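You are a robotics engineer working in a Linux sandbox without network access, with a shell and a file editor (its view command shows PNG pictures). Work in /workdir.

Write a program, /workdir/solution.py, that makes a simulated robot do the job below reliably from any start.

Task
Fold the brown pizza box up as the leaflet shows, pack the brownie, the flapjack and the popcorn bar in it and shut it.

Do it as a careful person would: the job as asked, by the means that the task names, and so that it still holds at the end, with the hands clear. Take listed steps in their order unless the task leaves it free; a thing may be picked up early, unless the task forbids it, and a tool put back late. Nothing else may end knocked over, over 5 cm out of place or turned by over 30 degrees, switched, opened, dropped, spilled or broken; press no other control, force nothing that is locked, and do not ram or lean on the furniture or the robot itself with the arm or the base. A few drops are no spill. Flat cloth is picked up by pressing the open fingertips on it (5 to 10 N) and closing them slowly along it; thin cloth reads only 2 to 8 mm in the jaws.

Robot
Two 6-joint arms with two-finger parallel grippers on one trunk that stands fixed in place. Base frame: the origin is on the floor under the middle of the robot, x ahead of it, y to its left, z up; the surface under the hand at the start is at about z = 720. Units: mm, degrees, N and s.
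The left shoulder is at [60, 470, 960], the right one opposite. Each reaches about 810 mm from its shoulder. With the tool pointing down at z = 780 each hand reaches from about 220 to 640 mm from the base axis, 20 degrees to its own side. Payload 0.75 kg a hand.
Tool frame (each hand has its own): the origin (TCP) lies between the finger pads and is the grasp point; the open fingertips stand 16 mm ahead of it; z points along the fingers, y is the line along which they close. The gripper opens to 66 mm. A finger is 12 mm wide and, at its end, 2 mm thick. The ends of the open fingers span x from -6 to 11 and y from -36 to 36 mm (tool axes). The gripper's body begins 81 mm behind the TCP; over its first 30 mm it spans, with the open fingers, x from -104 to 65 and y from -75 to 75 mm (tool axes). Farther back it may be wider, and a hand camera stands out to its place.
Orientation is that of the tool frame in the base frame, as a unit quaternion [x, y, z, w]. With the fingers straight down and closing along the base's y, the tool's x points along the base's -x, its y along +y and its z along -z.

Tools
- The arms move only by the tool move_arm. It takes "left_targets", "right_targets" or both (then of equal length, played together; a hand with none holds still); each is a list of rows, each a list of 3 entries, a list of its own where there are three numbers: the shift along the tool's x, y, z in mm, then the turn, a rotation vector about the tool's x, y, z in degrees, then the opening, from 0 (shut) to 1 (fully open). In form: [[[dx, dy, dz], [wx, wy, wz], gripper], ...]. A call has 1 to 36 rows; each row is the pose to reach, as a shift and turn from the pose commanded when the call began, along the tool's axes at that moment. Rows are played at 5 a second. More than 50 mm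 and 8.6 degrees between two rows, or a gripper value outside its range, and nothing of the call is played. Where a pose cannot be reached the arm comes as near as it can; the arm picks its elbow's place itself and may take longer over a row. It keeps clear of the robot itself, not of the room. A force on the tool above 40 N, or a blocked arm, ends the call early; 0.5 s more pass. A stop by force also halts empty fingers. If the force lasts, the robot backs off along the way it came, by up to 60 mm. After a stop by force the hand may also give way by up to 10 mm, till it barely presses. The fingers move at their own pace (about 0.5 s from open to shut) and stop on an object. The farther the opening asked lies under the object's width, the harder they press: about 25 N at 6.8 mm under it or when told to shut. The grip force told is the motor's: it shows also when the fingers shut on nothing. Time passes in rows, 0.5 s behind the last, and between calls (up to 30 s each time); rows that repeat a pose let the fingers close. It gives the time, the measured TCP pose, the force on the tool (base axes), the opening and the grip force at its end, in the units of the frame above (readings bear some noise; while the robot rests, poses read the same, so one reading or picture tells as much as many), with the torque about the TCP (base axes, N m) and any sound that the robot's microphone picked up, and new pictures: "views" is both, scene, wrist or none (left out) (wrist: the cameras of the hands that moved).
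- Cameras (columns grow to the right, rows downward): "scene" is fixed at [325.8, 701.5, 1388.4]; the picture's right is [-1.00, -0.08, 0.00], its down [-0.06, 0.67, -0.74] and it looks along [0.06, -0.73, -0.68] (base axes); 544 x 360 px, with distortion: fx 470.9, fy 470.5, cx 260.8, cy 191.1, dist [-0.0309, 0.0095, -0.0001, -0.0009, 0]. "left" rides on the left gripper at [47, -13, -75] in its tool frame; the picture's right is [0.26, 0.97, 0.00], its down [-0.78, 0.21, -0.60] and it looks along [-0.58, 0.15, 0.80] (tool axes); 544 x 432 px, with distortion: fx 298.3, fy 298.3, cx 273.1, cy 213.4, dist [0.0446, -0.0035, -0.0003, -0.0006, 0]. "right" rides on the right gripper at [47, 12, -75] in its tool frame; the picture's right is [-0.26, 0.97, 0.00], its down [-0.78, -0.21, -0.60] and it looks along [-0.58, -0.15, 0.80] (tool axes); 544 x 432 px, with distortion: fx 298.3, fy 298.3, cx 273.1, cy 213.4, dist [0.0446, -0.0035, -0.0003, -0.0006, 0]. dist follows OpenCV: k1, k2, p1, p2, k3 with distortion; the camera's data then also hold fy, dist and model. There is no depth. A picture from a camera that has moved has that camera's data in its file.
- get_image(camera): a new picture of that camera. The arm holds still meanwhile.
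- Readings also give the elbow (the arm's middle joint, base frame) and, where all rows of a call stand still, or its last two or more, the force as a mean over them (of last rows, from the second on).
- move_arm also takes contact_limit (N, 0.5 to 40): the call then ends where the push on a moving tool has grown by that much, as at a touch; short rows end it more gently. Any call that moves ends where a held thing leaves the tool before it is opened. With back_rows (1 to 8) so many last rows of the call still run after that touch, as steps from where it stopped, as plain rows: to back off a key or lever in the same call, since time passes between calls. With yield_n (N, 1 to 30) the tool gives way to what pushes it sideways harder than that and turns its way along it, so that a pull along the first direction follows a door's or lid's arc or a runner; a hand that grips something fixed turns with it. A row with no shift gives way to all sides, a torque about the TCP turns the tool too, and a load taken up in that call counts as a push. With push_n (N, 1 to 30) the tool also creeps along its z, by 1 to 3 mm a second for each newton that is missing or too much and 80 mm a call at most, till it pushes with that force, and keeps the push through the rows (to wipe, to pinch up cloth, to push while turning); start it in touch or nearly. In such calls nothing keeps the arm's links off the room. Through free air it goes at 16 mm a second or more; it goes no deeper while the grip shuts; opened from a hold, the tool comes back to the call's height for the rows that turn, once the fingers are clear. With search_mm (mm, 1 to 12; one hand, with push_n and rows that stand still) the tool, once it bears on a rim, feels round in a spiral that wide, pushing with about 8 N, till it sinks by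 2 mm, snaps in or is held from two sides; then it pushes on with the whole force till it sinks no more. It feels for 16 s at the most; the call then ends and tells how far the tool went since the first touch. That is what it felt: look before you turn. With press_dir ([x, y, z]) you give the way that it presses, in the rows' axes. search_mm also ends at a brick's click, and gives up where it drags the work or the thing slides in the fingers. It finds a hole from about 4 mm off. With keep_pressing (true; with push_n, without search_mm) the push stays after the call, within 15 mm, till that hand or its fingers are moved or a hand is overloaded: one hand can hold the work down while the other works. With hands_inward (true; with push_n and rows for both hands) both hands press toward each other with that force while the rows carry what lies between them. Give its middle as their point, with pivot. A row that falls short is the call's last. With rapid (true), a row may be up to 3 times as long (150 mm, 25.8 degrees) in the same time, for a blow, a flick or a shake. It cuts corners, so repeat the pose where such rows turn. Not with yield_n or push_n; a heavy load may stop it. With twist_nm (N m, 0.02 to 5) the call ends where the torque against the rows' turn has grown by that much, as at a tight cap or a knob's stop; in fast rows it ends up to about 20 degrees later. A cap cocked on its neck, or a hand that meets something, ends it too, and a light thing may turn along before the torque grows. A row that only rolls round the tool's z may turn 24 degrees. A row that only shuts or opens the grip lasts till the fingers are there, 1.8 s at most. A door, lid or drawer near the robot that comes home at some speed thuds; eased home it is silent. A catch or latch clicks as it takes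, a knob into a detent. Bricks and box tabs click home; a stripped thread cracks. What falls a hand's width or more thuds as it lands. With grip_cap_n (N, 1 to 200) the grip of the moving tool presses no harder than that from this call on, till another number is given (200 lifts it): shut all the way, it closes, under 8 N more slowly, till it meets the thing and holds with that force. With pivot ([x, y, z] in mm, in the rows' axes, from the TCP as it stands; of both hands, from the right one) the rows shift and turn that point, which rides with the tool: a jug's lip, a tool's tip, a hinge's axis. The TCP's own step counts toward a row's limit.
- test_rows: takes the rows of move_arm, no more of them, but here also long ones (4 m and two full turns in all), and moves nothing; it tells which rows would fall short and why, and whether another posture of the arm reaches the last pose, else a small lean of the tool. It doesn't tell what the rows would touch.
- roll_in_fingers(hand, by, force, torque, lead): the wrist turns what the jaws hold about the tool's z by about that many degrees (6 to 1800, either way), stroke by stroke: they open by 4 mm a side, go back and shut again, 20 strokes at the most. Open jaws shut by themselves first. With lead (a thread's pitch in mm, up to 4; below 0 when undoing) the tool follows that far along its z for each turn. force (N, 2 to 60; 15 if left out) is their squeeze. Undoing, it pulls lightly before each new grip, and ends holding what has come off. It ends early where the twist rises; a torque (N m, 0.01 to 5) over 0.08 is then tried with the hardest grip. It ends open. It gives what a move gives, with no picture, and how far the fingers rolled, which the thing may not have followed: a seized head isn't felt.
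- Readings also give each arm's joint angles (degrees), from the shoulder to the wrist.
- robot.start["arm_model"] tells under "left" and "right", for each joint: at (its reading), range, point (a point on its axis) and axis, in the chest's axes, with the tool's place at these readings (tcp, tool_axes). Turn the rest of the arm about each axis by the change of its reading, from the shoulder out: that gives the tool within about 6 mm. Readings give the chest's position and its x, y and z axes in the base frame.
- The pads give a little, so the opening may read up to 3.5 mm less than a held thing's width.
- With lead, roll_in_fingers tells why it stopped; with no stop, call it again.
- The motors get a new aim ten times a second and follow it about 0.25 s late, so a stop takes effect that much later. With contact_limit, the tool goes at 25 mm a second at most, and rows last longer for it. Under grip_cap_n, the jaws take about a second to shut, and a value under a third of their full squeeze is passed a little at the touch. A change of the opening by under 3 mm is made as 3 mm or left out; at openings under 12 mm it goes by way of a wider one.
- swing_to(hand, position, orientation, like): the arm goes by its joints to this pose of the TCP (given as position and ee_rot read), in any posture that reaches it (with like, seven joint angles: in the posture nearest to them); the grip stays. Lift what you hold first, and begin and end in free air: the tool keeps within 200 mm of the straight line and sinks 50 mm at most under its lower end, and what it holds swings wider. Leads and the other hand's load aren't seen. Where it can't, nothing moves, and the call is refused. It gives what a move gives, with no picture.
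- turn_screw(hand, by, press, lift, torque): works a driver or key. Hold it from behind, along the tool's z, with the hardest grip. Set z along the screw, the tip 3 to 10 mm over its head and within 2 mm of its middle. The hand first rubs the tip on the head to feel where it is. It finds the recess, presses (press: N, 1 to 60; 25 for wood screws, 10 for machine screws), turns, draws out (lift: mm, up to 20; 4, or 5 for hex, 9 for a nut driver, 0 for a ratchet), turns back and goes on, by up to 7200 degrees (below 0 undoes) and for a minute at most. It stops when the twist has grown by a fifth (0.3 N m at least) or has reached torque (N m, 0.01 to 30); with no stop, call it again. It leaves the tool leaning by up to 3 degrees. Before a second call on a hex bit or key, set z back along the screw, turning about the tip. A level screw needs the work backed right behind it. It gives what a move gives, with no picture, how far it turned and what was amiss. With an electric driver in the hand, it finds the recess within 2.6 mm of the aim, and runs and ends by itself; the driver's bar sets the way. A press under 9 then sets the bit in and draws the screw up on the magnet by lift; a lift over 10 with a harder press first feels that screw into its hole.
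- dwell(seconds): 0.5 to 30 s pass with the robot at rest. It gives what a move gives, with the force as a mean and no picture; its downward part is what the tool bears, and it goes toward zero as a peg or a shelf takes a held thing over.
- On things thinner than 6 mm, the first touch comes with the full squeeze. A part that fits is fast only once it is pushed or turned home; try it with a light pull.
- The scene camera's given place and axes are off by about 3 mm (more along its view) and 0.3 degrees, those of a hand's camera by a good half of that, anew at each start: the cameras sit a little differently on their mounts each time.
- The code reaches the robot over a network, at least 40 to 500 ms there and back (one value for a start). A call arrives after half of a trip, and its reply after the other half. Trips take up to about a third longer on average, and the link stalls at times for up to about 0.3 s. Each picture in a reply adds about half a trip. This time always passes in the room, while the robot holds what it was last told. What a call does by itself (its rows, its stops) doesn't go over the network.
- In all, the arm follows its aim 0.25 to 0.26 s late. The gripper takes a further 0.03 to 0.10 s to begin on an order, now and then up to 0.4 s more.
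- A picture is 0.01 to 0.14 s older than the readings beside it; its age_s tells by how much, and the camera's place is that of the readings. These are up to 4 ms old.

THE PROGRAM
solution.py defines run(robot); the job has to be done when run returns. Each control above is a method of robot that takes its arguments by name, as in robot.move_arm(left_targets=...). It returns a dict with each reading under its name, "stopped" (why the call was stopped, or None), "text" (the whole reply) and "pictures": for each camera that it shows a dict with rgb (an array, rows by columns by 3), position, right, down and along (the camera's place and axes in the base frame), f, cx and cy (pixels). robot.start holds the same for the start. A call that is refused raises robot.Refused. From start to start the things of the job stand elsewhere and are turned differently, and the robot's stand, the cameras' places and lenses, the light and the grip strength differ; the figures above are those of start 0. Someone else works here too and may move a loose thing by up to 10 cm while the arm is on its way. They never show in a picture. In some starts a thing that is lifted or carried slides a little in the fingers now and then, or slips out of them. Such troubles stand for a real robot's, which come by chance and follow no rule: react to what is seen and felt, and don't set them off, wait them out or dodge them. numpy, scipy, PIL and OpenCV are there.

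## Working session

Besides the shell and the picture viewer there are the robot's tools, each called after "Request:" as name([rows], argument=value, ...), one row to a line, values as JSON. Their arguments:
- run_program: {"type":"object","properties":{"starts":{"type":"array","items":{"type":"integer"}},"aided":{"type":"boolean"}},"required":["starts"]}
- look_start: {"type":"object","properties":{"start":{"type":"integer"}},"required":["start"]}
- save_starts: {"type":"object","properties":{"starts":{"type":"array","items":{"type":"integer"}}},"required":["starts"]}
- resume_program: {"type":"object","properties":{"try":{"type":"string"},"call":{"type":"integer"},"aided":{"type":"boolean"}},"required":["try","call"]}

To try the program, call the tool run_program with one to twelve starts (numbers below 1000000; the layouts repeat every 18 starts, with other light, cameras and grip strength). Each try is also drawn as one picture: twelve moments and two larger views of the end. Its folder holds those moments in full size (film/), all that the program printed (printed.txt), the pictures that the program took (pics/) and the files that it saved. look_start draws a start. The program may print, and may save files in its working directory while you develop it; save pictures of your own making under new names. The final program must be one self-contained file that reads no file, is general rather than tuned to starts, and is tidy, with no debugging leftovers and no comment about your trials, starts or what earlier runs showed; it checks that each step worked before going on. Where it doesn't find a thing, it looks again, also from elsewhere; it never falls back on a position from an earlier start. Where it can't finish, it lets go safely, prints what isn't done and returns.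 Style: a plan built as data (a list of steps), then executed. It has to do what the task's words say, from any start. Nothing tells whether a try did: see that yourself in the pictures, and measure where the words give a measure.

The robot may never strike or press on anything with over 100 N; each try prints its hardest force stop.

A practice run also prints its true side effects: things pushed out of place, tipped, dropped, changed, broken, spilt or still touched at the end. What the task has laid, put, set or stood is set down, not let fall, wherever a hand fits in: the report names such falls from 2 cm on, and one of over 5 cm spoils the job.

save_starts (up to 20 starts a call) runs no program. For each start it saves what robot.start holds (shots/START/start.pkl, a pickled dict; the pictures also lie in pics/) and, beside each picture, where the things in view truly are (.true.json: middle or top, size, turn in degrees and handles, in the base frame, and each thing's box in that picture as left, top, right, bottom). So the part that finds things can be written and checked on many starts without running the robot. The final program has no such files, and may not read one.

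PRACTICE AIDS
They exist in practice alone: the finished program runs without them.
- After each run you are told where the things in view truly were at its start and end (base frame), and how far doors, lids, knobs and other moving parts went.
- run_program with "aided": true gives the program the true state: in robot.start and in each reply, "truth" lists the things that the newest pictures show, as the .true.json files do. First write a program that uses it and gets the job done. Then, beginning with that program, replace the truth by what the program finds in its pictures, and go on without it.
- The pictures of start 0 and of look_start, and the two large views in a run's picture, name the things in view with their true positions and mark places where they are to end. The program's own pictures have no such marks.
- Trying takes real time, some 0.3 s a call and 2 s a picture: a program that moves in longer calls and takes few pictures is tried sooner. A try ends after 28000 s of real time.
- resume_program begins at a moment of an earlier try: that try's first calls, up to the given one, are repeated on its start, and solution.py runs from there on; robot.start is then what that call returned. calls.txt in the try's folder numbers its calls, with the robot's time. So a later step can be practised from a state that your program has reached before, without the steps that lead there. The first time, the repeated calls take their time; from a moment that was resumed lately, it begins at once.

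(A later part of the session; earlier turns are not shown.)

```bash
cd /workdir && cat src/p9_job.py src/p4b_things.py dev/aided.py dev/mk.py dev/loc.py dev/oracle.py
```

```text
# ------------------------------------------------------------------ the job

BEST_PLACE = vec(375, -50, 182)


class Job:
    """Carries out manoeuvres: chooses how, brings the box and the hands into place, and looks."""

    def __init__(self, robot):
        self.rig, self.room, self.bars = Rig(robot), None, {}

    @property
    def box(self):
        return self.rig.tracker.box

    def work_points(self, box):
        return np.vstack([box_points(box)] + [fill(bar.top, 12) for bar in self.bars.values()])

    def choose(self, manoeuvre, box, enough=1.0, least=0.5, other=()):
        """The first way with enough ease, else the easiest."""
        card, best = self.work_points(box), None
        for hand, how in manoeuvre.choices(box):
            poses, hold = manoeuvre.poses(box, *how), None
            ease = self.room.ease(self.rig.arms[hand], poses, card, other, least)
            holder = manoeuvre.holder(other_hand(hand))
            if ease > least and holder:
                swept = np.vstack([arm_points(hand, pose) for pose in some(poses)])
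                hold = self.choose(holder, box, enough, least, swept)
                ease = min(ease, hold.ease) if hold else least
            if ease > least:
                best, least = Way(ease, hand, how, hold), ease
                if ease >= enough:
                    break
        return best

    def leeway(self, manoeuvre, places):
        """For each place of the box, the most degrees that a way of doing it leaves to the joints' limits."""
        box, best = self.box, {}
        turns, card = np.array([turn(Z, yaw - box.yaw) for yaw in places[:, 2]]), self.work_points(box)
        origins = np.c_[places[:, :2], np.full(len(places), TABLE_Z)]
        for hand, how in manoeuvre.choices(box):
            poses = manoeuvre.poses(box, *how)
            away, poses = poses[:manoeuvre.away], some(poses[manoeuvre.away:])
            if (not away or self.room.ease(self.rig.arms[hand], away, card) > 0.5) and all(
                    clearance(hand, pose, card, fingers=False) > 4 for pose in poses):
                leeway = self.rig.arms[hand].leeway(
                    [Pose(origins + turns @ (pose.pos - box.origin), turns @ pose.rot, 0) for pose in poses])
                best[hand] = np.maximum(leeway, best.get(hand, 0))
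        for hand, holder in ((hand, manoeuvre.holder(other_hand(hand))) for hand in best):
            if holder:
                best[hand] = np.minimum(best[hand], self.leeway(holder, places))
        return np.max([np.zeros(len(places)), *best.values()], 0)

    def make_room(self, manoeuvre):
        """Slides the box to the nearest good place at which the manoeuvre can be done."""
        box, weights = self.box, (1.3, 1, 3)
        sides = [side for side in ("far side", "near side") if box[side] > 60]
        places = BEST_PLACE + np.array(list(product(range(-105, 121, 15), range(-220, 101, 20), range(-24, 25, 6))))
        if not sides:
            places = places[places[:, 2] == BEST_PLACE[2]] + (box.yaw - BEST_PLACE[2]) * Z
        mover = Clamp(HANDS, sides) if sides else Drag(box.state[:3])
        leeway, gaps = np.minimum(self.leeway(manoeuvre, places), self.leeway(mover, places)), self.room.gaps(box, places)
        costs = (np.linalg.norm((places - BEST_PLACE) * weights, axis=1) + 12 * np.maximum(12 - leeway, 0)
                 + 0.2 * np.linalg.norm((places - box.state[:3]) * weights, axis=1) + 6 * np.maximum(25 - gaps, 0))
        costs[(leeway < 5) | (gaps < 12)] = np.inf
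        least_gap = min(self.room.gaps(box, [box.state[:3]])[0] - 4, 8)
        for _ in range(40):
            place = places[costs.argmin()]
            mover = Carry(sides, place) if sides else Drag(place)
            if costs.min() == np.inf:
                break
            if (self.room.gaps(box, np.linspace(box.state[:3], place, 12)).min() > least_gap
                    and self.choose(manoeuvre, slide(box, place)[-1], 0.9, 0.9) and self.choose(mover, box)):
                return self.attempt(mover)
            costs += np.maximum(45 - np.linalg.norm((places - place) * weights, axis=1), 0)
            costs[(places == place).all(1)] = np.inf
        raise Trouble("there is no room for it")

    def travel(self, hand, goal):
        """Takes a hand through free air, parking the other if that is in the way."""
        other = self.rig.arms[other_hand(hand)]
        fixed = np.vstack([self.room.points, self.work_points(self.box)])
        points = np.vstack([fixed, arm_points(other.hand, other.pose)])
        clear = clearance(hand, goal, arm_points(other.hand, other.pose)) > 12
        way = route(self.rig.arms[hand], goal, points) if clear else None
        if way is None:
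            aside = route(other, parked(other.hand), np.vstack([fixed, arm_points(hand, self.rig.arms[hand].pose)]))
            way = route(self.rig.arms[hand], goal, np.vstack([fixed, arm_points(other.hand, parked(other.hand))]))
            if not (aside and way):
                raise Trouble(f"the {hand} hand finds no free way")
            self.rig.move({other.hand: aside}, free=True)
        self.rig.move({hand: way}, free=True, grip_cap_n=200)

    def visit(self, hand, target, height, toward):
        way = self.choose(Look(hand, target, height, toward), self.box)
        if way:
            self.travel(hand, Look(hand, target, height, toward).poses(self.box, *way.how)[0])
        return bool(way)

    def attempt(self, manoeuvre):
        way = self.choose(manoeuvre, self.box)
        if way is None:
            return self.make_room(manoeuvre)
        other = other_hand(way.hand)
        holder, poses = manoeuvre.holder(other), manoeuvre.poses(self.box, *way.how)
        if way.hold:
            self.travel(other, holder.poses(self.box, *way.hold.how)[0])
        elif min(clearance(way.hand, pose, arm_points(other, self.rig.arms[other].pose)) for pose in poses) < 40:
            self.travel(other, parked(other))
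        self.travel(way.hand, poses[0])
        self.look(HANDS if way.hold else [way.hand], {}, slid=3)
        if np.linalg.norm(manoeuvre.poses(self.box, *way.how)[1].pos - poses[1].pos) > 10:
            return None
        if way.hold:
            holder.perform(self, other, way.hold.how)
        return manoeuvre.perform(self, way.hand, way.how)

    def finish(self, hand, way, ranges):
        """Withdraws both hands and sees where the box is and where, within these ranges, its hinges are."""
        self.rig.move({hand: way}, pace=14, free=True)
        other = self.rig.arms[other_hand(hand)]
        cameras = [hand]
        if other.pose.push.any():
            self.rig.move({other.hand: letting_go(other.hand, other.pose)}, pace=20, free=True)
            cameras.append(other.hand)
        self.look(cameras, ranges, slid=20)

    def let_go(self):
        """Stops pressing, frees what the jaws hold and lifts both hands clear."""
        for hand, arm in sorted(self.rig.arms.items(), key=lambda item: item[1].pose.push.any()):
            width = self.rig.measured(hand).opening
            loose = arm.pose.but(opening=min(width + 10 * (width > 1), FULL_OPEN), push=(0, 0, 0))
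            up = raised(hand, loose, 130)
            self.rig.move({hand: [loose] * 3 + [up, up.but(opening=FULL_OPEN)]}, pace=12, grip_cap_n=200)
            self.rig.settle(hand)

    def carry_out(self, manoeuvre):
        for _ in range(manoeuvre.tries):
            if manoeuvre.done(self):
                return True
            try:
                self.attempt(manoeuvre)
            except Trouble:
                self.let_go()
                self.look(HANDS, {}, slid=30)
        return manoeuvre.done(self)


PLAN = [
    ("lift the far side's edge", Crease(["far side"], 12)),
    ("fold the far side up", Side("far side", 83)),
    ("lift the near side's edge", Crease(["near side"], 12)),
    ("fold the near side up", Side("near side", 83)),
    ("fold the far back ear in", Ear("far back ear", 86)),
    ("fold the near back ear in", Ear("near back ear", 86)),
    ("fold the far front ear in", Ear("far front ear", 78)),
    ("fold the near front ear in", Ear("near front ear", 78)),
    ("lift the front's edge", Crease(["top", "inner"], 12)),
    ("fold the front up, over and down", Lock()),
    ("fold the near wing in", Crease(["near wing"], 89)),
    ("fold the far wing in", Crease(["far wing"], 89)),
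    ("fold the flap in", Crease(["flap"], 89)),
    ("fold the back wall up", Lid(40, [(14, 14), (72, 42)])),
    ("pack the brownie", Pack("brownie", 56)),
    ("pack the flapjack", Pack("flapjack", 7)),
    ("pack the popcorn bar", Pack("popcorn bar", -41)),
    ("shut the lid", Lid(174, [(14, 14), (77, 62), (80, 88), (90, 90)])),
]
# ------------------------------------------ the bars, the tray, the leaflet

BAR = vec(118, 38, 24)
BAR_NAMES = ("brownie", "flapjack", "popcorn bar")


class Bar:
    """A bar's frame: the origin in the middle of its foot, the first axis along it."""

    def __init__(self, origin, yaw):
        self.origin, self.yaw, self.axes = origin, yaw, turn(Z, yaw)
        self.corners = self.to_base(block((-0.5, 0.5), (-0.5, 0.5), (0, 1)) * BAR)
        self.top = self.corners[[1, 3, 7, 5]]

    def to_base(self, point):
        return self.origin + np.asarray(point, float) @ self.axes.T



# ---- aided stand-ins for vision
def DUMP(**d):
    with open('looks.pkl','ab') as f: pickle.dump(d,f)
def aided_look(job,cameras,ranges,slid):
    rec,tr=job.rig.robot,job.rig.tracker; n0=rec.n; pri=tr.state.copy(),tr.spread.copy(); base=rec.last_full
    vs=job.rig.views(*cameras,*(['scene'] if ranges and SCENE else []))
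    vs=[v for v in vs if v.name in HANDS]
    b=tr.box.folded(rec.ang); st=b.state.copy(); tru=rec.box+job.bias
    if slid>5 and np.linalg.norm((st[:3]-tru)*(1,1,2))>2: st[:3]=tru
    tr.expect(Box(st),np.r_[min(slid,4),min(slid,4),min(slid,4)/4,[3*(p.name in ranges)+1*(abs(b[p.name])>1) for p in PANELS[1:]]]); tr.refine(vs)
    sup=tr.support(vs,tr.box); LOG('     ',EST(tr),'sup %.2f/%d'%(sup.mean(),len(sup)))
    if sup.mean()>.6: job.bias+=.4*(tr.box.state[:3]-rec.box-job.bias)
    DUMP(base=base,calls=list(range(n0+1,rec.n+1)),cameras=cameras,ranges=ranges,slid=slid,prior=pri,post=(tr.state.copy(),tr.spread.copy()),ang=dict(rec.ang),box=rec.box,mounts=tr.mounts,tag=Rec.tag,things=copy.deepcopy(rec.things),bias=job.bias.copy(),arms={h:(a.droop,a.most_force) for h,a in job.rig.arms.items()})
    tr.state[tr.BOX]=tr.box.folded(rec.ang).state
    for n in BAR_NAMES:
        if n in rec.things: t=rec.things[n]; job.bars[n]=Bar(vec(*t['centre'])-12*Z+np.r_[job.bias[:2],0],t['yaw'])
def aided_room(job,last_y):
    T=job.rig.robot.things; S=[]
    if 'leaflet' in T: t=T['leaflet']; S.append(fill(vec(*t['centre'][:2],720)+np.array([(-210,-96,0),(210,-96,0),(210,96,265),(-210,96,265)])@turn(Z,t['yaw']).T,15))
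    t=T.get('small baking tray') or T['flapjack']; S.append(fill(vec(*t['centre'][:2],720)+np.array([(-80,-110,0),(80,-110,0),(80,110,0),(-80,110,0)])@turn(Z,t['yaw']).T,12))
    job.room=Room(S,last_y); LOG('room',last_y,[(n,T[n]['centre'],T[n]['yaw']) for n in T if n[:4] in('leaf','smal')])
def aided_survey(job):
    rig=job.rig; tr=rig.tracker; job.bias=np.zeros(3)
    for h,p in(('left',vec(340,230,950)),('right',vec(330,-150,960))):
        a=rig.arms[h]; c=a.command=(p,hand_rot(90,15,0)); rig.settle(h); a.restart(rig.reply,66); a.command=c
    v,_=rig.views('right','left'); best=[]
    for c in blank_candidates(v):
        t=copy.deepcopy(tr); t.expect(Box(np.r_[c,np.zeros(14)]),[5,5,2]); t.refine([v],unknown_place=True); best.append((t.support([v],t.box).sum(),t))
    tr.__dict__.update(max(best,key=lambda b:b[0])[1].__dict__); LOG([b[0] for b in best],EST(tr))
    aided_room(job,box_points(job.box)[:,1].min()-10)
    for h,p,height,toward in(('right',(0,130,0),170,-60),('right',(0,40,0),130,80),('right',(-20,120,0),90,10),('left',(0,-90,0),160,-90),('left',(0,-110,0),110,-10),('left',(0,-120,0),80,-140)):
        if job.visit(h,job.box.to_base(p),height,toward): job.look([h],{},0.1)
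Job.look=aided_look; SCENE=True
_attempt=Job.attempt
def attempt_logged(job,m):
    t=time.process_time(); n=job.rig.robot.n; before=dict(job.rig.robot.ang)
    try: _attempt(job,m)
    except Trouble as e:
        OUT(n,'!',e)
        if 'no room' in str(e): raise KeyError('no room')
        raise
    r=job.rig.robot
    OUT(f'{n}-{r.n}',type(m).__name__,r.box,' '.join(f'{ABB(k)}={a:.0f}' for k,a in r.ang.items() if abs(a-before.get(k,0))>1.5),getattr(m,'place',''),[job.box.to_box(b.origin).round().tolist() for b in job.bars.values()] if isinstance(m,Pack) else '')
Job.attempt=attempt_logged
def OUT(*a):
    LOG('==',*a)
    with open('out.txt','a') as f: print(*a,file=f)
LAY=[(369,-119,195),(275,-86,198),(298,-31,176),(330,-104,158),(357,-246,194),(291,-183,200),(306,-83,207),(298,31,148),(327,-141,154),(382,-154,170),(418,-117,167),(345,-84,170),(366,-72,198),(370,-101,181),(326,-134,191),(306,-102,187),(494,-207,172),(374,-255,196)]; BY={}; WATCHES={}; GOON=()
def run(robot):
    rec=Rec(robot); job=Job(rec); rec.rig=job.rig; Rec.tag='survey'
    if RESUME:
        d=pickle.loads(RESUME); tr=job.rig.tracker; tr.state,tr.spread=d['post']; tr.mounts=d['mounts']; job.bias=d['bias']; rec.things={**d['things'],**rec.things}; rec.ang={**d['ang'],**rec.ang}; rec.box=d['box']
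        for h,a in job.rig.arms.items(): a.restart(robot.start,66); a.droop=d['arms'][h][0]; a.rows([a.pose]); job.rig.settle(h)
        aided_room(job,d['last_y']); job.look(HANDS,{},20)
    else: aided_survey(job)
    lay=int(np.argmin([np.linalg.norm(rec.box-l) for l in LAY])) if not RESUME else -1
    for i in BY.get(lay,range(*STEPS)):
        globals()['WATCH']=WATCHES.get(i)
        Rec.tag=f's{i}'; OUT(f'STEP {i} at call {rec.n} t{job.rig.reply["time"]:.0f}')
        if not job.carry_out(PLAN[i][1]): OUT('FAILED',i); print('FAILED',i)
        else: continue
        if i not in GOON: break
# mk.py aided FROM TO [RUN CALL]  : builds solution.py
import sys,glob,pickle,os
A=sys.argv[1:]; src=''.join(open(f).read() for f in sorted(glob.glob('/workdir/src/p*.py'))); res=None; extra=''
if len(A)>3:
    exec(open('/workdir/tmp/base.py').read()); d=rundir(A[3]); L=[l for l in loadall(d+'/looks.pkl') if l['base']<=int(A[4])][-1]
    L['last_y']=float([l for l in open(d+'/log.txt') if l.startswith('room')][0].split()[1]); L.pop('prior'); res=pickle.dumps(L); print('resume from look at',L['base'],L['tag'])
    extra='_V=View\nclass View(_V):\n    def __init__(s,n,r):\n        if n in r.get("pictures",{}): _V.__init__(s,n,r)\ndef measure_mount(v): pass\n'
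src+=f'\nRESUME={res!r}\nSTEPS=({A[1]},{A[2]})\n'+extra+''.join(open(f'/workdir/dev/{n}.py').read() for n in('hook',A[0],'tail'))
src+='\n'+os.environ.get('X','')+'\n'
open('/workdir/solution.py','w').write(src); compile(src,'s','exec')
# local run: loc.py STARTS [from [to]] [-v] [-p]   (states are cached per step in /tmp/st)
import sys; ARG=sys.argv[1:]
exec(open('/workdir/dev/sim.py').read())
V='-v' in ARG; PIC='-p' in ARG; ARG=[a for a in ARG if a[0]!='-']; os.makedirs('/tmp/st',exist_ok=True); np.set_printoptions(precision=0)
ABB=lambda n:''.join(w[0] for w in n.split()).upper() if ' ' in n else n
def ANG(b,ref=None): return ' '.join(f"{ABB(p.name)}={b[p.name]:.0f}" for p in PANELS[1:] if abs(b[p.name]-(ref[p.name] if ref else 0))>1.5)
exec(open('/workdir/dev/oracle.py').read())
def one(st):
    s=Sim(st); out=[]; ims=[]; a,b=int(ARG[1]) if len(ARG)>1 else 0,int(ARG[2]) if len(ARG)>2 else len(PLAN); s.last_y=box_points(s.box())[:,1].min()-10
    if a: s.load(pickle.load(open(f'/tmp/st/{st}_{a}','rb')))
    job=Job(s); job.sim=s; oracle_survey(job); mv=s.move_arm; ref=[s.box()]
    def move(**k):
        r=mv(**k)
        if V: print(f"   t{r['time']:.0f}",*[f"{h[0]}{len(k[h+'_targets'])} e{(job.rig.arms[h].measured(r).pos-job.rig.arms[h].pose.pos)@job.box.axes} F{r[h+'_wrist_force']@job.box.axes} g{r[h+'_grip_width']:.0f}/{r[h+'_gripper_force']:.0f}" for h in HANDS if h+'_targets' in k],s.box().state[:3],ANG(s.box(),ref[0]),r['stopped'] or '',r['text'][5:])
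        if PIC: ims.append(s.draw(*eval(os.environ.get('EYE','()'))))
        return r
    def each(i,T):
        if (ANG(s.box(),ref[0]) or "ALL" in os.environ) and i%int(os.environ['EACH'])==0:
            print(f'      [{len(ims)}]',i,ANG(s.box(),ref[0]),*[f"F{s.force(h)@job.box.axes} g{s.d.qpos[8*HANDS.index(h)+6]*2000:.0f}" for h in T],s.box().state[:3])
            if PIC: ims.append(s.draw(*eval(os.environ.get('EYE','()'))))
    if 'EACH' in os.environ: s.each=each
    if 'TRIES' in os.environ:
        for _,m in PLAN: m.tries=int(os.environ['TRIES'])
    s.move_arm=move; att=job.attempt
    def attempt(m):
        ref[0]=s.box(); s.hits={}; s.peak[:]=0; n=len(out)
        try: return att(m)
        except Trouble as e: out.append(f'!{e}'); raise (KeyError() if 'no room' in str(e) or sum(o[0]=='!' for o in out[-3:])==3 else e)
        finally:
            bad=[f'{k[0]}/{k[1]}:{f:.0f}' for k,f in s.hits.items() if f>.3 and not(('finger' in k[0] and k[1][:4] not in('left','righ')) or k[0]=='table' and 'finger' in k[1])]; s.hits={}
            if len(out)==n: out.append((f'drag{s.box().state[:3]}' if isinstance(m,Drag) else ANG(s.box(),ref[0]) or (str([s.box().to_box(p) for p,y in s.bars()]).replace('array','') if isinstance(m,Pack) else '-'))+(' HIT'+str(bad) if bad else ''))
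            if V: print(out[-1])
    job.attempt=attempt; t0=time.time(); ok=True
    for i in range(a,b):
        try: ok=job.carry_out(PLAN[i][1])
        except (Trouble,KeyError) as e: ok=False
        if not ok: out.append(f'FAILED {i}'); break
        pickle.dump(s.save(),open(f'/tmp/st/{st}_{i+1}','wb'))
    if PIC: mont(eval('ims['+os.environ.get('SEL','-12:')+']'),'/workdir/tmp/a.png',4,1,list(map(str,range(20))))
    return f"{st}: {s.v['t']:.0f}s ({time.time()-t0:.0f}) "+', '.join(out)
if 1:
    import multiprocessing as mp; sts=eval(ARG[0]); sts=[sts] if isinstance(sts,int) else list(sts); one.__module__='__main__'
    for r in (mp.Pool(2).imap(one,sts) if len(sts)>1 else map(one,sts)): print(r,flush=True)
def measure_mount(v): return None
class View:
    def __init__(s,*a): pass
def oracle_look(job,*a,**k):
    s=job.sim; b=s.box(); n=s.rng.normal(size=Box.SIZE)*np.r_[.7,.7,.15,(abs(b.state[3:])>3)*1.2]; job.rig.tracker.state[:Box.SIZE]=b.state+n
    job.bars={n:Bar(p-12*Z,y) for n,(p,y) in zip(BARN,s.bars())}
Job.look=oracle_look
def oracle_survey(job):
    s=job.sim; job.look()
    for h in HANDS: job.rig.tracker.state[Tracker.PART[h]]=s.rng.normal(size=6)*vec(.06,.04,.06,.15,.15,.3)
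    for a in job.rig.arms.values(): a.droop*=0
    leaf=vec(*s.leaf[:2],720)+np.array([(-210,-96,0),(210,-96,0),(210,96,265),(-210,96,265)])@turn(Z,s.leaf[2]).T
    tray=vec(*s.tray[:2],720)+np.array([(-80,-110,0),(80,-110,0),(80,110,0),(-80,110,0)])@turn(Z,s.tray[2]).T
    job.room=Room([fill(leaf,15),fill(tray,12)],s.last_y)
_mv=Rig.move
def mv_logged(self,paths,*a,**k):
    try: return _mv(self,paths,*a,**k)
    except Trouble as e:
        if 'reach' in str(e): raise Trouble(str(e)+str([(i,np.degrees(self.arms[h].readings_for(p))) for h in paths for i,p in enumerate(paths[h]) if not self.arms[h].reaches(p)][:2]))
        raise
Rig.move=mv_logged
```

```bash
cd /workdir && cat dev/sim.py dev/hook.py; cat tmp/o.sh tmp/l.sh tmp/ed.py
```

```text
# local MuJoCo stand-in for the robot; vision is replaced by an oracle
import sys,os,glob,pickle,json,time,mujoco,copy
__name__='sim'; exec(open('/workdir/tmp/lay.py').read())
def S(v,k=1e-3): return ' '.join('%.6g'%(x*k) for x in np.ravel(v))
LEAF={0:(692,-143,-100)}
BARN=('brownie','flapjack','popcorn bar')
class Sim:
    class Refused(Exception): pass
    def __init__(s,start,catch=True):
        s.rng=g=np.random.default_rng(start); T=layout(start%18); place=flat_truth(T.values()); s.catch=catch
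        flat=Box(np.r_[place,np.zeros(14)]); far=max(flat.corners(p.name)[:,0].max() for p in PANELS)
        s.leaf=vec(*T['leaflet']['centre'][:2],T['leaflet']['yaw']) if 'leaflet' in T else vec(*LEAF.get(start%18,(max(far+110,place[0]+310),place[1],-90)))
        tray=T.get('small baking tray',T['flapjack']); s.tray=vec(*tray['centre'][:2],tray['yaw'])
        s.k=g.uniform(.5,.7)/176; mu=g.uniform(.4,.55); asset=''
        def panel(p,org):
            nonlocal asset; c=np.where(np.isclose(abs(p.corners),88.8),np.sign(p.corners)*89.9,p.corners); n=p.name; own=c[0] if p.parent else vec(0,0,0); area=cv2.contourArea(c[:,:2].astype('f4'))
            if len(c)==4 and n!='flap': geom=f'type="box" pos="{S(c.mean(0)-own)}" size="{S(np.ptp(c,axis=0)/2+1.5*Z)}"'
            else: asset+=f'<mesh name="{n}" vertex="{S(np.vstack([c-own+1.5*Z,c-own-1.5*Z]))}"/>'; geom=f'type="mesh" mesh="{n}"'
            head=f'pos="{S(own-org)}"><joint name="{n}" axis="{S(p.axis,1)}" range="{-.8 if "ear" in n else -.035} 3.05" armature="4e-5" damping="0.004"/>' if p.parent else f'pos="{S([*place[:2],720])}" euler="0 0 {np.radians(place[2])}"><freejoint name="box"/>'
            return f'<body name="{n}" {head}<geom name="{n}" {geom} mass="{area*5e-7}" friction=".6"/>'+''.join(panel(q,own) for q in PANELS if q.parent==n)+'</body>'
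        box=panel(PANELS[0],0); arms=act=eq=''; s.K={}
        for sg in(1,-1): asset+=f'<mesh name="f{sg}" vertex="{S(finger_shape(sg,0)+np.outer(finger_shape(sg,0)[:,2]>0,.6*Z))}"/>'
        for b,h in enumerate(HANDS):
            K=s.K[h]=vec(75,330,270,70,50,10.4)*g.uniform(.85,1.15,6); fr=vec(.36,3.5,2.3,.15,.13,.06)*g.uniform(.7,1.25,6); ct=f'contype="{2<<b}" conaffinity="{1+(4>>b)}"'
            J=lambda i,ax:f'<joint name="{h}{i}" axis="{S(ax,1)}" armature="{[.1,.4,.4,.05,.05,.02][i]}" damping="{[7,22,18,4,4,.8][i]}" frictionloss="{fr[i]}" solimpfriction=".999 .9999 .001" solreffriction=".004 1"/>'
            M=lambda p,m:f'<inertial pos="{S(p)}" mass="{m}" diaginertia=".003 .003 .003"/>'
            hand=''.join(f'<geom name="{h} {n}" type="box" pos="{S(c.mean(0)+HAND_LENGTH*Z)}" size="{S(np.ptp(c,axis=0)/2)}" {ct}/>' for n,c in zip(('rail','body','d405','cam'),hand_shapes(0)[2:]))
            hand+=''.join(f'<body pos="{S(HAND_LENGTH*Z)}" gravcomp="1"><joint name="{h}f{sg}" type="slide" axis="0 {sg} 0" range="0 .033" armature=".25" damping="60" frictionloss=".4"/><geom name="{h} finger{sg}" type="mesh" mesh="f{sg}" mass=".05" priority="1" friction="{g.uniform(.72,.85)} .003" condim="4" {ct}/></body>' for sg in(1,-1))
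            arms+=f'<body pos="{S(SHOULDER[h])}" gravcomp="1">{J(0,Z)}{J(1,Y)}{M(200*Z,.8)}<body pos="{S(UPPER_ARM)}" gravcomp="1">{J(2,Y)}{M(150*Z,.7)}<geom name="{h} arm" type="capsule" fromto="0 0 0 0 0 .3" size=".035" {ct}/><body pos="0 0 .3" gravcomp="1">{J(3,Z)}{J(4,Y)}{J(5,Z)}{M(80*Z,.6)}{hand}</body></body></body>'
            act+=''.join(f'<position joint="{h}{i}" kp="{K[i]}"/>' for i in range(6))+f'<position joint="{h}f1" kp="14800" forcerange="-50 50"/>'; eq+=f'<joint joint1="{h}f1" joint2="{h}f-1" solref=".004 1" solimp=".99 .999 .001"/>'
        asset+=f'<mesh name="leaf" vertex="{S([(x,y,z) for x in(-210,210) for y,z in((-96,0),(96,0),(96,265))])}"/>'
        bars=''.join(f'<body name="{n}" pos="{S(T[n]["centre"])}" euler="0 0 {np.radians(T[n]["yaw"])}"><freejoint/><geom name="{n}" type="box" size=".059 .019 .012" mass=".07"/></body>' for n in BARN if n in T)
        s.m=m=mujoco.MjModel.from_xml_string(f'''<mujoco><compiler angle="radian"/><option timestep=".002" cone="elliptic" impratio="30" integrator="implicitfast"><flag multiccd="enable"/></option>
<default><geom friction="{mu}" solref=".004 1" solimp=".99 .999 .001"/></default><asset>{asset}</asset><worldbody><geom name="table" priority="1" type="plane" pos="0 0 .72" size="2 2 1"/>
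<geom name="platform" type="box" pos="0 0 .8" size=".185 .6 .025"/><geom name="leaflet" type="mesh" mesh="leaf" pos="{S([*s.leaf[:2],720])}" euler="0 0 {np.radians(s.leaf[2])}"/>
<geom name="tray" type="box" pos="{S([*s.tray[:2],722])}" euler="0 0 {np.radians(s.tray[2])}" size=".08 .11 .002"/>{arms}{box}{bars}</worldbody><actuator>{act}</actuator><equality>{eq}</equality></mujoco>''')
        s.d=d=mujoco.MjData(m); st=pickle.load(open(f'/workdir/shots/{start%18}/start.pkl','rb'))
        s.adr=np.array([m.joint(p.name).qposadr[0] for p in PANELS[1:]]); s.jid=np.array([m.joint(p.name).id for p in PANELS[1:]])
        s.k0=m.jnt_stiffness[s.jid]=np.array([s.k*np.linalg.norm(p.corners[0]-p.corners[-1]) for p in PANELS[1:]])
        s.v=dict(rest=np.zeros(14),top=np.zeros(14),lock=np.zeros(14,bool),cmd={},cap={h:25 for h in HANDS},g={h:66. for h in HANDS},aim={},t=0.)
        for b,h in enumerate(HANDS):
            q=read_joints(st,h); d.qpos[8*b:8*b+8]=[*q,.033,.033]; d.ctrl[7*b:7*b+7]=[*q,.033]; s.v['cmd'][h]=forward(h,q); s.v['aim'][h]=q
        mujoco.mj_forward(m,d); s.hits={}; s.peak=np.zeros(14); s.sound=''; s.start=s.reply()
    def each(s,i,T): pass
    def save(s): return copy.deepcopy((s.d.qpos,s.d.qvel,s.d.ctrl,s.v))
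    def load(s,x): s.d.qpos[:],s.d.qvel[:],s.d.ctrl[:],s.v=copy.deepcopy(x); s.tick(); s.start=s.reply()
    def q(s,h): b=8*HANDS.index(h); return s.d.qpos[b:b+6].copy()
    def box(s):
        b=s.d.body('bottom'); R=b.xmat.reshape(3,3); return Box(np.r_[b.xpos[:2]*1000,np.degrees(np.arctan2(R[1,0],R[0,0]))%360,np.degrees(s.d.qpos[s.adr])])
    def bars(s): return [(s.d.body(n).xpos*1000,np.degrees(np.arctan2(*s.d.body(n).xmat[[3,0]]))) for n in BARN if mujoco.mj_name2id(s.m,1,n)>0]
    def force(s,h):
        b=7*HANDS.index(h); fr=np.zeros(s.m.nv); k=s.d.efc_type==1; fr[s.d.efc_id[k]]=s.d.efc_force[k]
        return -np.linalg.pinv(jacobian(h,s.q(h))[:3].T/1000)@(s.d.actuator_force[b:b+6]-(s.m.dof_damping*s.d.qvel)[b//7*8:][:6]+fr[b//7*8:][:6]*vec(0,.42,0,0,0,0))
    def tick(s):
        v,m,d=s.v,s.m,s.d; th=np.degrees(d.qpos[s.adr]); r=v['rest']; s.peak=np.maximum(s.peak,th)
        r[:]=np.maximum(r,np.minimum(.6*(th-14),1e9)); v['top']=np.maximum(v['top'],r); r[:]=np.minimum(r,th+14+.3*r); r+=np.maximum(.6*th-r,0)*(th>8)*.02/20
        for ids,on in(([0,1,2],th[0]>82 and th[:3].sum()>264),([3,4],s.catch and th[3:5].sum()>176 and th[3]>80)):
            if on and not v['lock'][ids[0]]: v['lock'][ids]=True; s.sound='sound: a click'
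        m.jnt_stiffness[s.jid]=s.k0*np.where(v['lock'],2,(14+.1*abs(r))/(14+.667*abs(r)))
        m.qpos_spring[s.adr]=np.radians(np.where(v['lock'],90+0*th,r))
        for b,h in enumerate(HANDS):
            c=d.ctrl[7*b:7*b+7]; c[:6]+=(v['aim'][h]-c[:6])*.12; rate=.02*(.066 if v['cap'][h]>=25 or v['g'][h]/2000>c[6] else .033)
            c[6]+=np.clip((v['g'][h] if v['g'][h]>0 else -6.8)/2000-c[6],-rate,rate); c[6]=max(c[6],d.qpos[8*b+6]-.004); m.actuator_forcerange[7*b+6,0]=-2*min(v['cap'][h],25)
        mujoco.mj_step(m,d,10); v['t']+=.02
    def note(s):
        f=np.zeros(6)
        for i,(a,b) in enumerate(s.d.contact.geom):
            if max(s.m.geom_contype[a],s.m.geom_contype[b])>1 or 0<min(a,b)<4 and s.m.geom(max(a,b)).name not in BARN:
                mujoco.mj_contactForce(s.m,s.d,i,f); k=tuple(s.m.geom(x).name for x in sorted((a,b))); s.hits[k]=max(s.hits.get(k,0),f[0])
    def wait(s,t):
        for i in range(round(t/.02)): s.tick()
        s.note()
    def reply(s,stopped=None):
        r=dict(time=s.v['t'],stopped=stopped,text='time\n'+s.sound,pictures={}); s.sound=''
        for b,h in enumerate(HANDS):
            q=s.q(h); p,R=forward(h,q)
            r.update({h+'_position':p,h+'_ee_rot':Rotation.from_matrix(R).as_quat(),h+'_joint angles':np.insert(np.degrees(q)*JOINT_SIGNS[h],2,0),h+'_wrist_force':s.force(h),h+'_torque':np.zeros(3),h+'_grip_width':round(max(s.d.qpos[8*b+6]*2000,0),1),h+'_gripper_force':round(abs(s.d.actuator_force[7*b+6])/2,1)})
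        return r
    def get_image(s,camera): s.wait(.3); return dict(pictures={})
    def swing_to(s,hand,position,orientation):
        c=s.v['cmd'][hand]=vec(*position),Rotation.from_quat(orientation).as_matrix(); a,b=s.v['aim'][hand],inverse(hand,*c)
        for x in np.linspace(0,1,20): s.v['aim'][hand]=a+x*(b-a); s.wait(.1)
        s.wait(.5); return s.reply()
    def dwell(s,seconds): s.wait(seconds); return s.reply()
    def move_arm(s,views=None,grip_cap_n=None,**k):
        T={h:k.pop(h+'_targets') for h in HANDS if h+'_targets' in k}; assert not k,k; v=s.v; s.wait(.3); c0=dict(v['cmd']); stop=None
        for h,R in T.items():
            if grip_cap_n: v['cap'][h]=grip_cap_n
            for a,b in zip([[[0,0,0],[0,0,0],0]]+R,R):
                if not(len(R)<=36 and np.linalg.norm(np.subtract(a[0],b[0]))<50 and np.degrees(np.linalg.norm(rotvec(spin(np.radians(a[1])).T@spin(np.radians(b[1])))))<8.6): raise s.Refused(f'row too long {a} {b}')
        for i in range(len(R)):
            a=dict(v['aim'])
            for h in T: p,w,g=T[h][i]; v['cmd'][h]=c0[h][0]+c0[h][1]@p,c0[h][1]@spin(np.radians(w)); v['g'][h]=66*g
            b={h:inverse(h,*v['cmd'][h]) for h in T}
            for j in range(10):
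                for h in T: v['aim'][h]=a[h]+(b[h]-a[h])*(j+1)/10
                s.tick()
            if all(abs(a[h]-b[h]).max()<1e-9 for h in T):
                for j in range(80):
                    if all(abs(s.d.qpos[8*HANDS.index(h)+6]*2000-v['g'][h])<3.5 for h in T): break
                    s.tick()
            s.note(); s.each(i,T)
            if max(np.linalg.norm(s.force(h)) for h in T)>40:
                stop='force'
                for h in T: v['aim'][h]=s.q(h); v['cmd'][h]=forward(h,s.q(h))
                break
        s.wait(.5); return s.reply(stop)
    def draw(s,eye=(330,0,130),at=(0,0,40),f=330,size=(400,300)):
        from scipy.spatial import ConvexHull
        B=s.box(); eye,at=B.to_base(eye),B.to_base(at); z=unit(at-eye); x=unit(np.cross(z,Z)); A=np.c_[x,np.cross(z,x),z]; m,d=s.m,s.d; F=[]
        for i in range(2,m.ngeom):
            if m.geom_type[i]==7: k=m.geom_dataid[i]; V=m.mesh_vert[m.mesh_vertadr[k]:][:m.mesh_vertnum[k]]
            elif m.geom_type[i]==6: V=block(*[(-a,a) for a in m.geom_size[i]])
            else: continue
            F.append((((d.geom_xpos[i]+V@d.geom_xmat[i].reshape(3,3).T)*1000-eye)@A,{2:(200,120,90),4:(90,170,90)}.get(m.geom_contype[i],(110,160,220) if i>3 else(200,200,200))))
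        im=np.full((size[1],size[0],3),255,'uint8'); D=np.full(im.shape[:2],1e9); yy,xx=np.mgrid[:size[1],:size[0]]; ray=np.dstack([(xx-size[0]/2)/f,(yy-size[1]/2)/f,np.ones_like(xx)])
        for V,col in F:
            if V[:,2].min()<20: continue
            H=ConvexHull(V); P=V[:,:2]/V[:,2:]*f+vec(*size)/2
            for t,e in zip(H.simplices,H.equations):
                if e[3]<=0: continue
                k=np.nonzero(cv2.fillConvexPoly(np.zeros(D.shape,'uint8'),P[t].round().astype('i4'),1)); dep=np.clip(-e[3]/(ray[k]@e[:3]),V[t,2].min(),V[t,2].max()); o=dep<D[k]; k=k[0][o],k[1][o]; D[k]=dep[o]; im[k]=vec(*col)*(.72+.28*(A@e[:3])@unit(vec(-.3,.5,1)))
        return im

# ---- development recorder
import pickle, time, copy, traceback
np.set_printoptions(precision=1, suppress=True, linewidth=200)
def LOG(*a):
    with open('log.txt','a') as f: print(*a,file=f)
SH={'front wall':'front','wall top':'top','inner wall':'inner','back wall':'back','lid':'lid','lid flap':'flap','right side':'near side','right front ear':'near front ear','right back ear':'near back ear','right lid wing':'near wing','left side':'far side','left front ear':'far front ear','left back ear':'far back ear','left lid wing':'far wing'}
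def ABB(n): return ''.join(w[0] for w in n.split()).upper() if ' ' in n else n
class Rec:
    tag=''; watch=None
    def __init__(s,robot):
        s.r=robot; s.start=robot.start; s.Refused=robot.Refused; s.n=0; s.rig=None; s.ang={}; s.box=None; s.things={}; s.last_full=0; s.note('start',robot.start,{})
    def note(s,name,r,k):
        o=''
        if 'left_position' in r: s.last_full=s.n
        for t in r.get('pictures') and r.get('truth') or []: s.things[t['name']]=t
        if r.get('pictures') and r.get('truth'):
            T={t['name'][16:]:t for t in r['truth'] if t['name'].startswith('brown p')}
            if '' in T: o=f"TRUE {T['']['centre']} {T['']['yaw']%360} t{T['']['tilt']} "; s.box=vec(*T['']['centre'][:2],T['']['yaw']%360)
            for n,t in T.items():
                if n in SH: s.ang[SH[n]]=t['now']
            o+=' '.join(f"{ABB(SH[n])}={t['now']:.0f}" for n,t in T.items() if n in SH and abs(t['now'])>.6)
        e=''; want={}
        for h in HANDS:
            if h+'_targets' in k and s.rig:
                a=s.rig.arms[h]; B=s.rig.tracker.box.axes; want[h]=(a.command,a.joints,a.sense,a.droop.copy(),a.pose.push)
                m=a.measured(r); tz=vec(*[min((m.pos+m.rot@vec(x,sg*m.opening/2,z))[2]-720 for x,z in((-1.6,16.3),(8,16.9))) for sg in(-1,1)])
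                if tz.max()<8: e+=f"z{tz} "
                e+=f"{h[0]}{len(k[h+'_targets'])}: e{(a.measured(r).pos-a.pose.pos)@B} F{(vec(*r[h+'_wrist_force'])@B).round()} T{(vec(*r[h+'_torque'])@m.rot)[0]:.2f} g{r[h+'_grip_width']}/{r[h+'_gripper_force']} "
        extra=[l for l in r.get('text','').split('\n') if l and not l.startswith(('left_','right_','chest','time','left joints','right joints','taken','stops so'))]
        LOG(s.n,f"t{r.get('time',0):.0f}",Rec.tag,name[:3],e,o,('!! '+str(extra)[:200]) if r.get('stopped') or extra else '')
        d=dict(r,tag=Rec.tag,n=s.n,want=want,pictures={c:dict(p,rgb=None) for c,p in r.get('pictures',{}).items()},track=(s.rig.tracker.state.copy(),s.rig.tracker.spread.astype('f4'),s.rig.tracker.mounts) if s.rig else None)
        with open('log.pkl','ab') as f: pickle.dump(d,f)
        for c,p in r.get('pictures',{}).items(): cv2.imwrite(f'{c}_{s.n:03d}_{Rec.tag.replace(" ","")}.jpg',p['rgb'][...,::-1],[1,98,cv2.IMWRITE_JPEG_SAMPLING_FACTOR,cv2.IMWRITE_JPEG_SAMPLING_FACTOR_444])
    def __getattr__(s,name):
        def call(**k):
            if name=='move_arm' and Rec.watch: k['views']=Rec.watch
            r=getattr(s.r,name)(**k); s.n+=1; s.note(name,r,k); return r
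        return call
def EST(tr): b=tr.box; return f"EST {b.state[:3]} "+' '.join(f"{ABB(p.name)}={b[p.name]:.0f}" for p in PANELS[1:] if abs(b[p.name])>.6)
_reaches=Arm.reaches
def reaches_logged(self,pose):
    ok=_reaches(self,pose)
    if not ok: Arm.last_miss=(Rec.tag,self.hand,np.degrees(self.readings_for(pose)))
    return ok
Arm.reaches=reaches_logged

_move=Rig.move; WATCH=None
def move_watched(self,paths,**k):
    global MOST_ROWS
    if WATCH and not k.get('free') and max(map(len,paths.values()))>4: MOST_ROWS,Rec.watch=WATCH
    try: return _move(self,paths,**k)
    finally: MOST_ROWS,Rec.watch=36,None
Rig.move=move_watched
# compact out.txt:  o.sh RUN
for d in runs/$1*; do echo; echo "== $d $(date -r $d/log.txt +%H:%M)"; cat $d/out.txt | sed 's/Crease//; s/\. */ /g; s/a move was cut short (stopped in//; s/(the readings.*//; s/; the commanded.*//; s/the force on the tool passed its limit//; s/-[0-9]* \([A-Za-z]*\) \[[^]]*\]/ \1/; s/at call [0-9]* //' | tr '\n' '|' | sed 's/STEP/\n/g; s/  */ /g'; done; echo
# compact log: l.sh RUN FROMCALL TOCALL [drop-regex]
awk -v a=$2 -v b=$3 '$1+0>=a && $1+0<=b && $4!="get" && $4!="swi"' runs/$1/log.txt | sed -E "s/(${4:-zzz})=[-0-9]* ?//g; s/TRUE \[[^]]*\] [0-9.]* //; s/ s[0-9]+ mov / /; s/ t[0-9]+ / /; s/'stops so far[^']*',? ?//; s/!! \[\]//; s/the force on the tool.*/FORCE/; s/\. / /g; s/\.\]/]/g; s/\[ +/[/g; s/ T-?[0-9.]+//; s/ t0 / /; s/ +/ /g" | cut -c1-170
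def sub(f,*pairs):
    s=open(f).read()
    for a,b in pairs:
        if isinstance(a,tuple):
            assert s.count(a[0])==1,(f,a[0],s.count(a[0]))
            i=s.index(a[0]); j=s.index(a[1],i) if a[1] else len(s); s=s[:i]+b+s[j:]
        else:
            assert s.count(a)==1,(f,a,s.count(a)); s=s.replace(a,b)
    open(f,'w').write(s)
```

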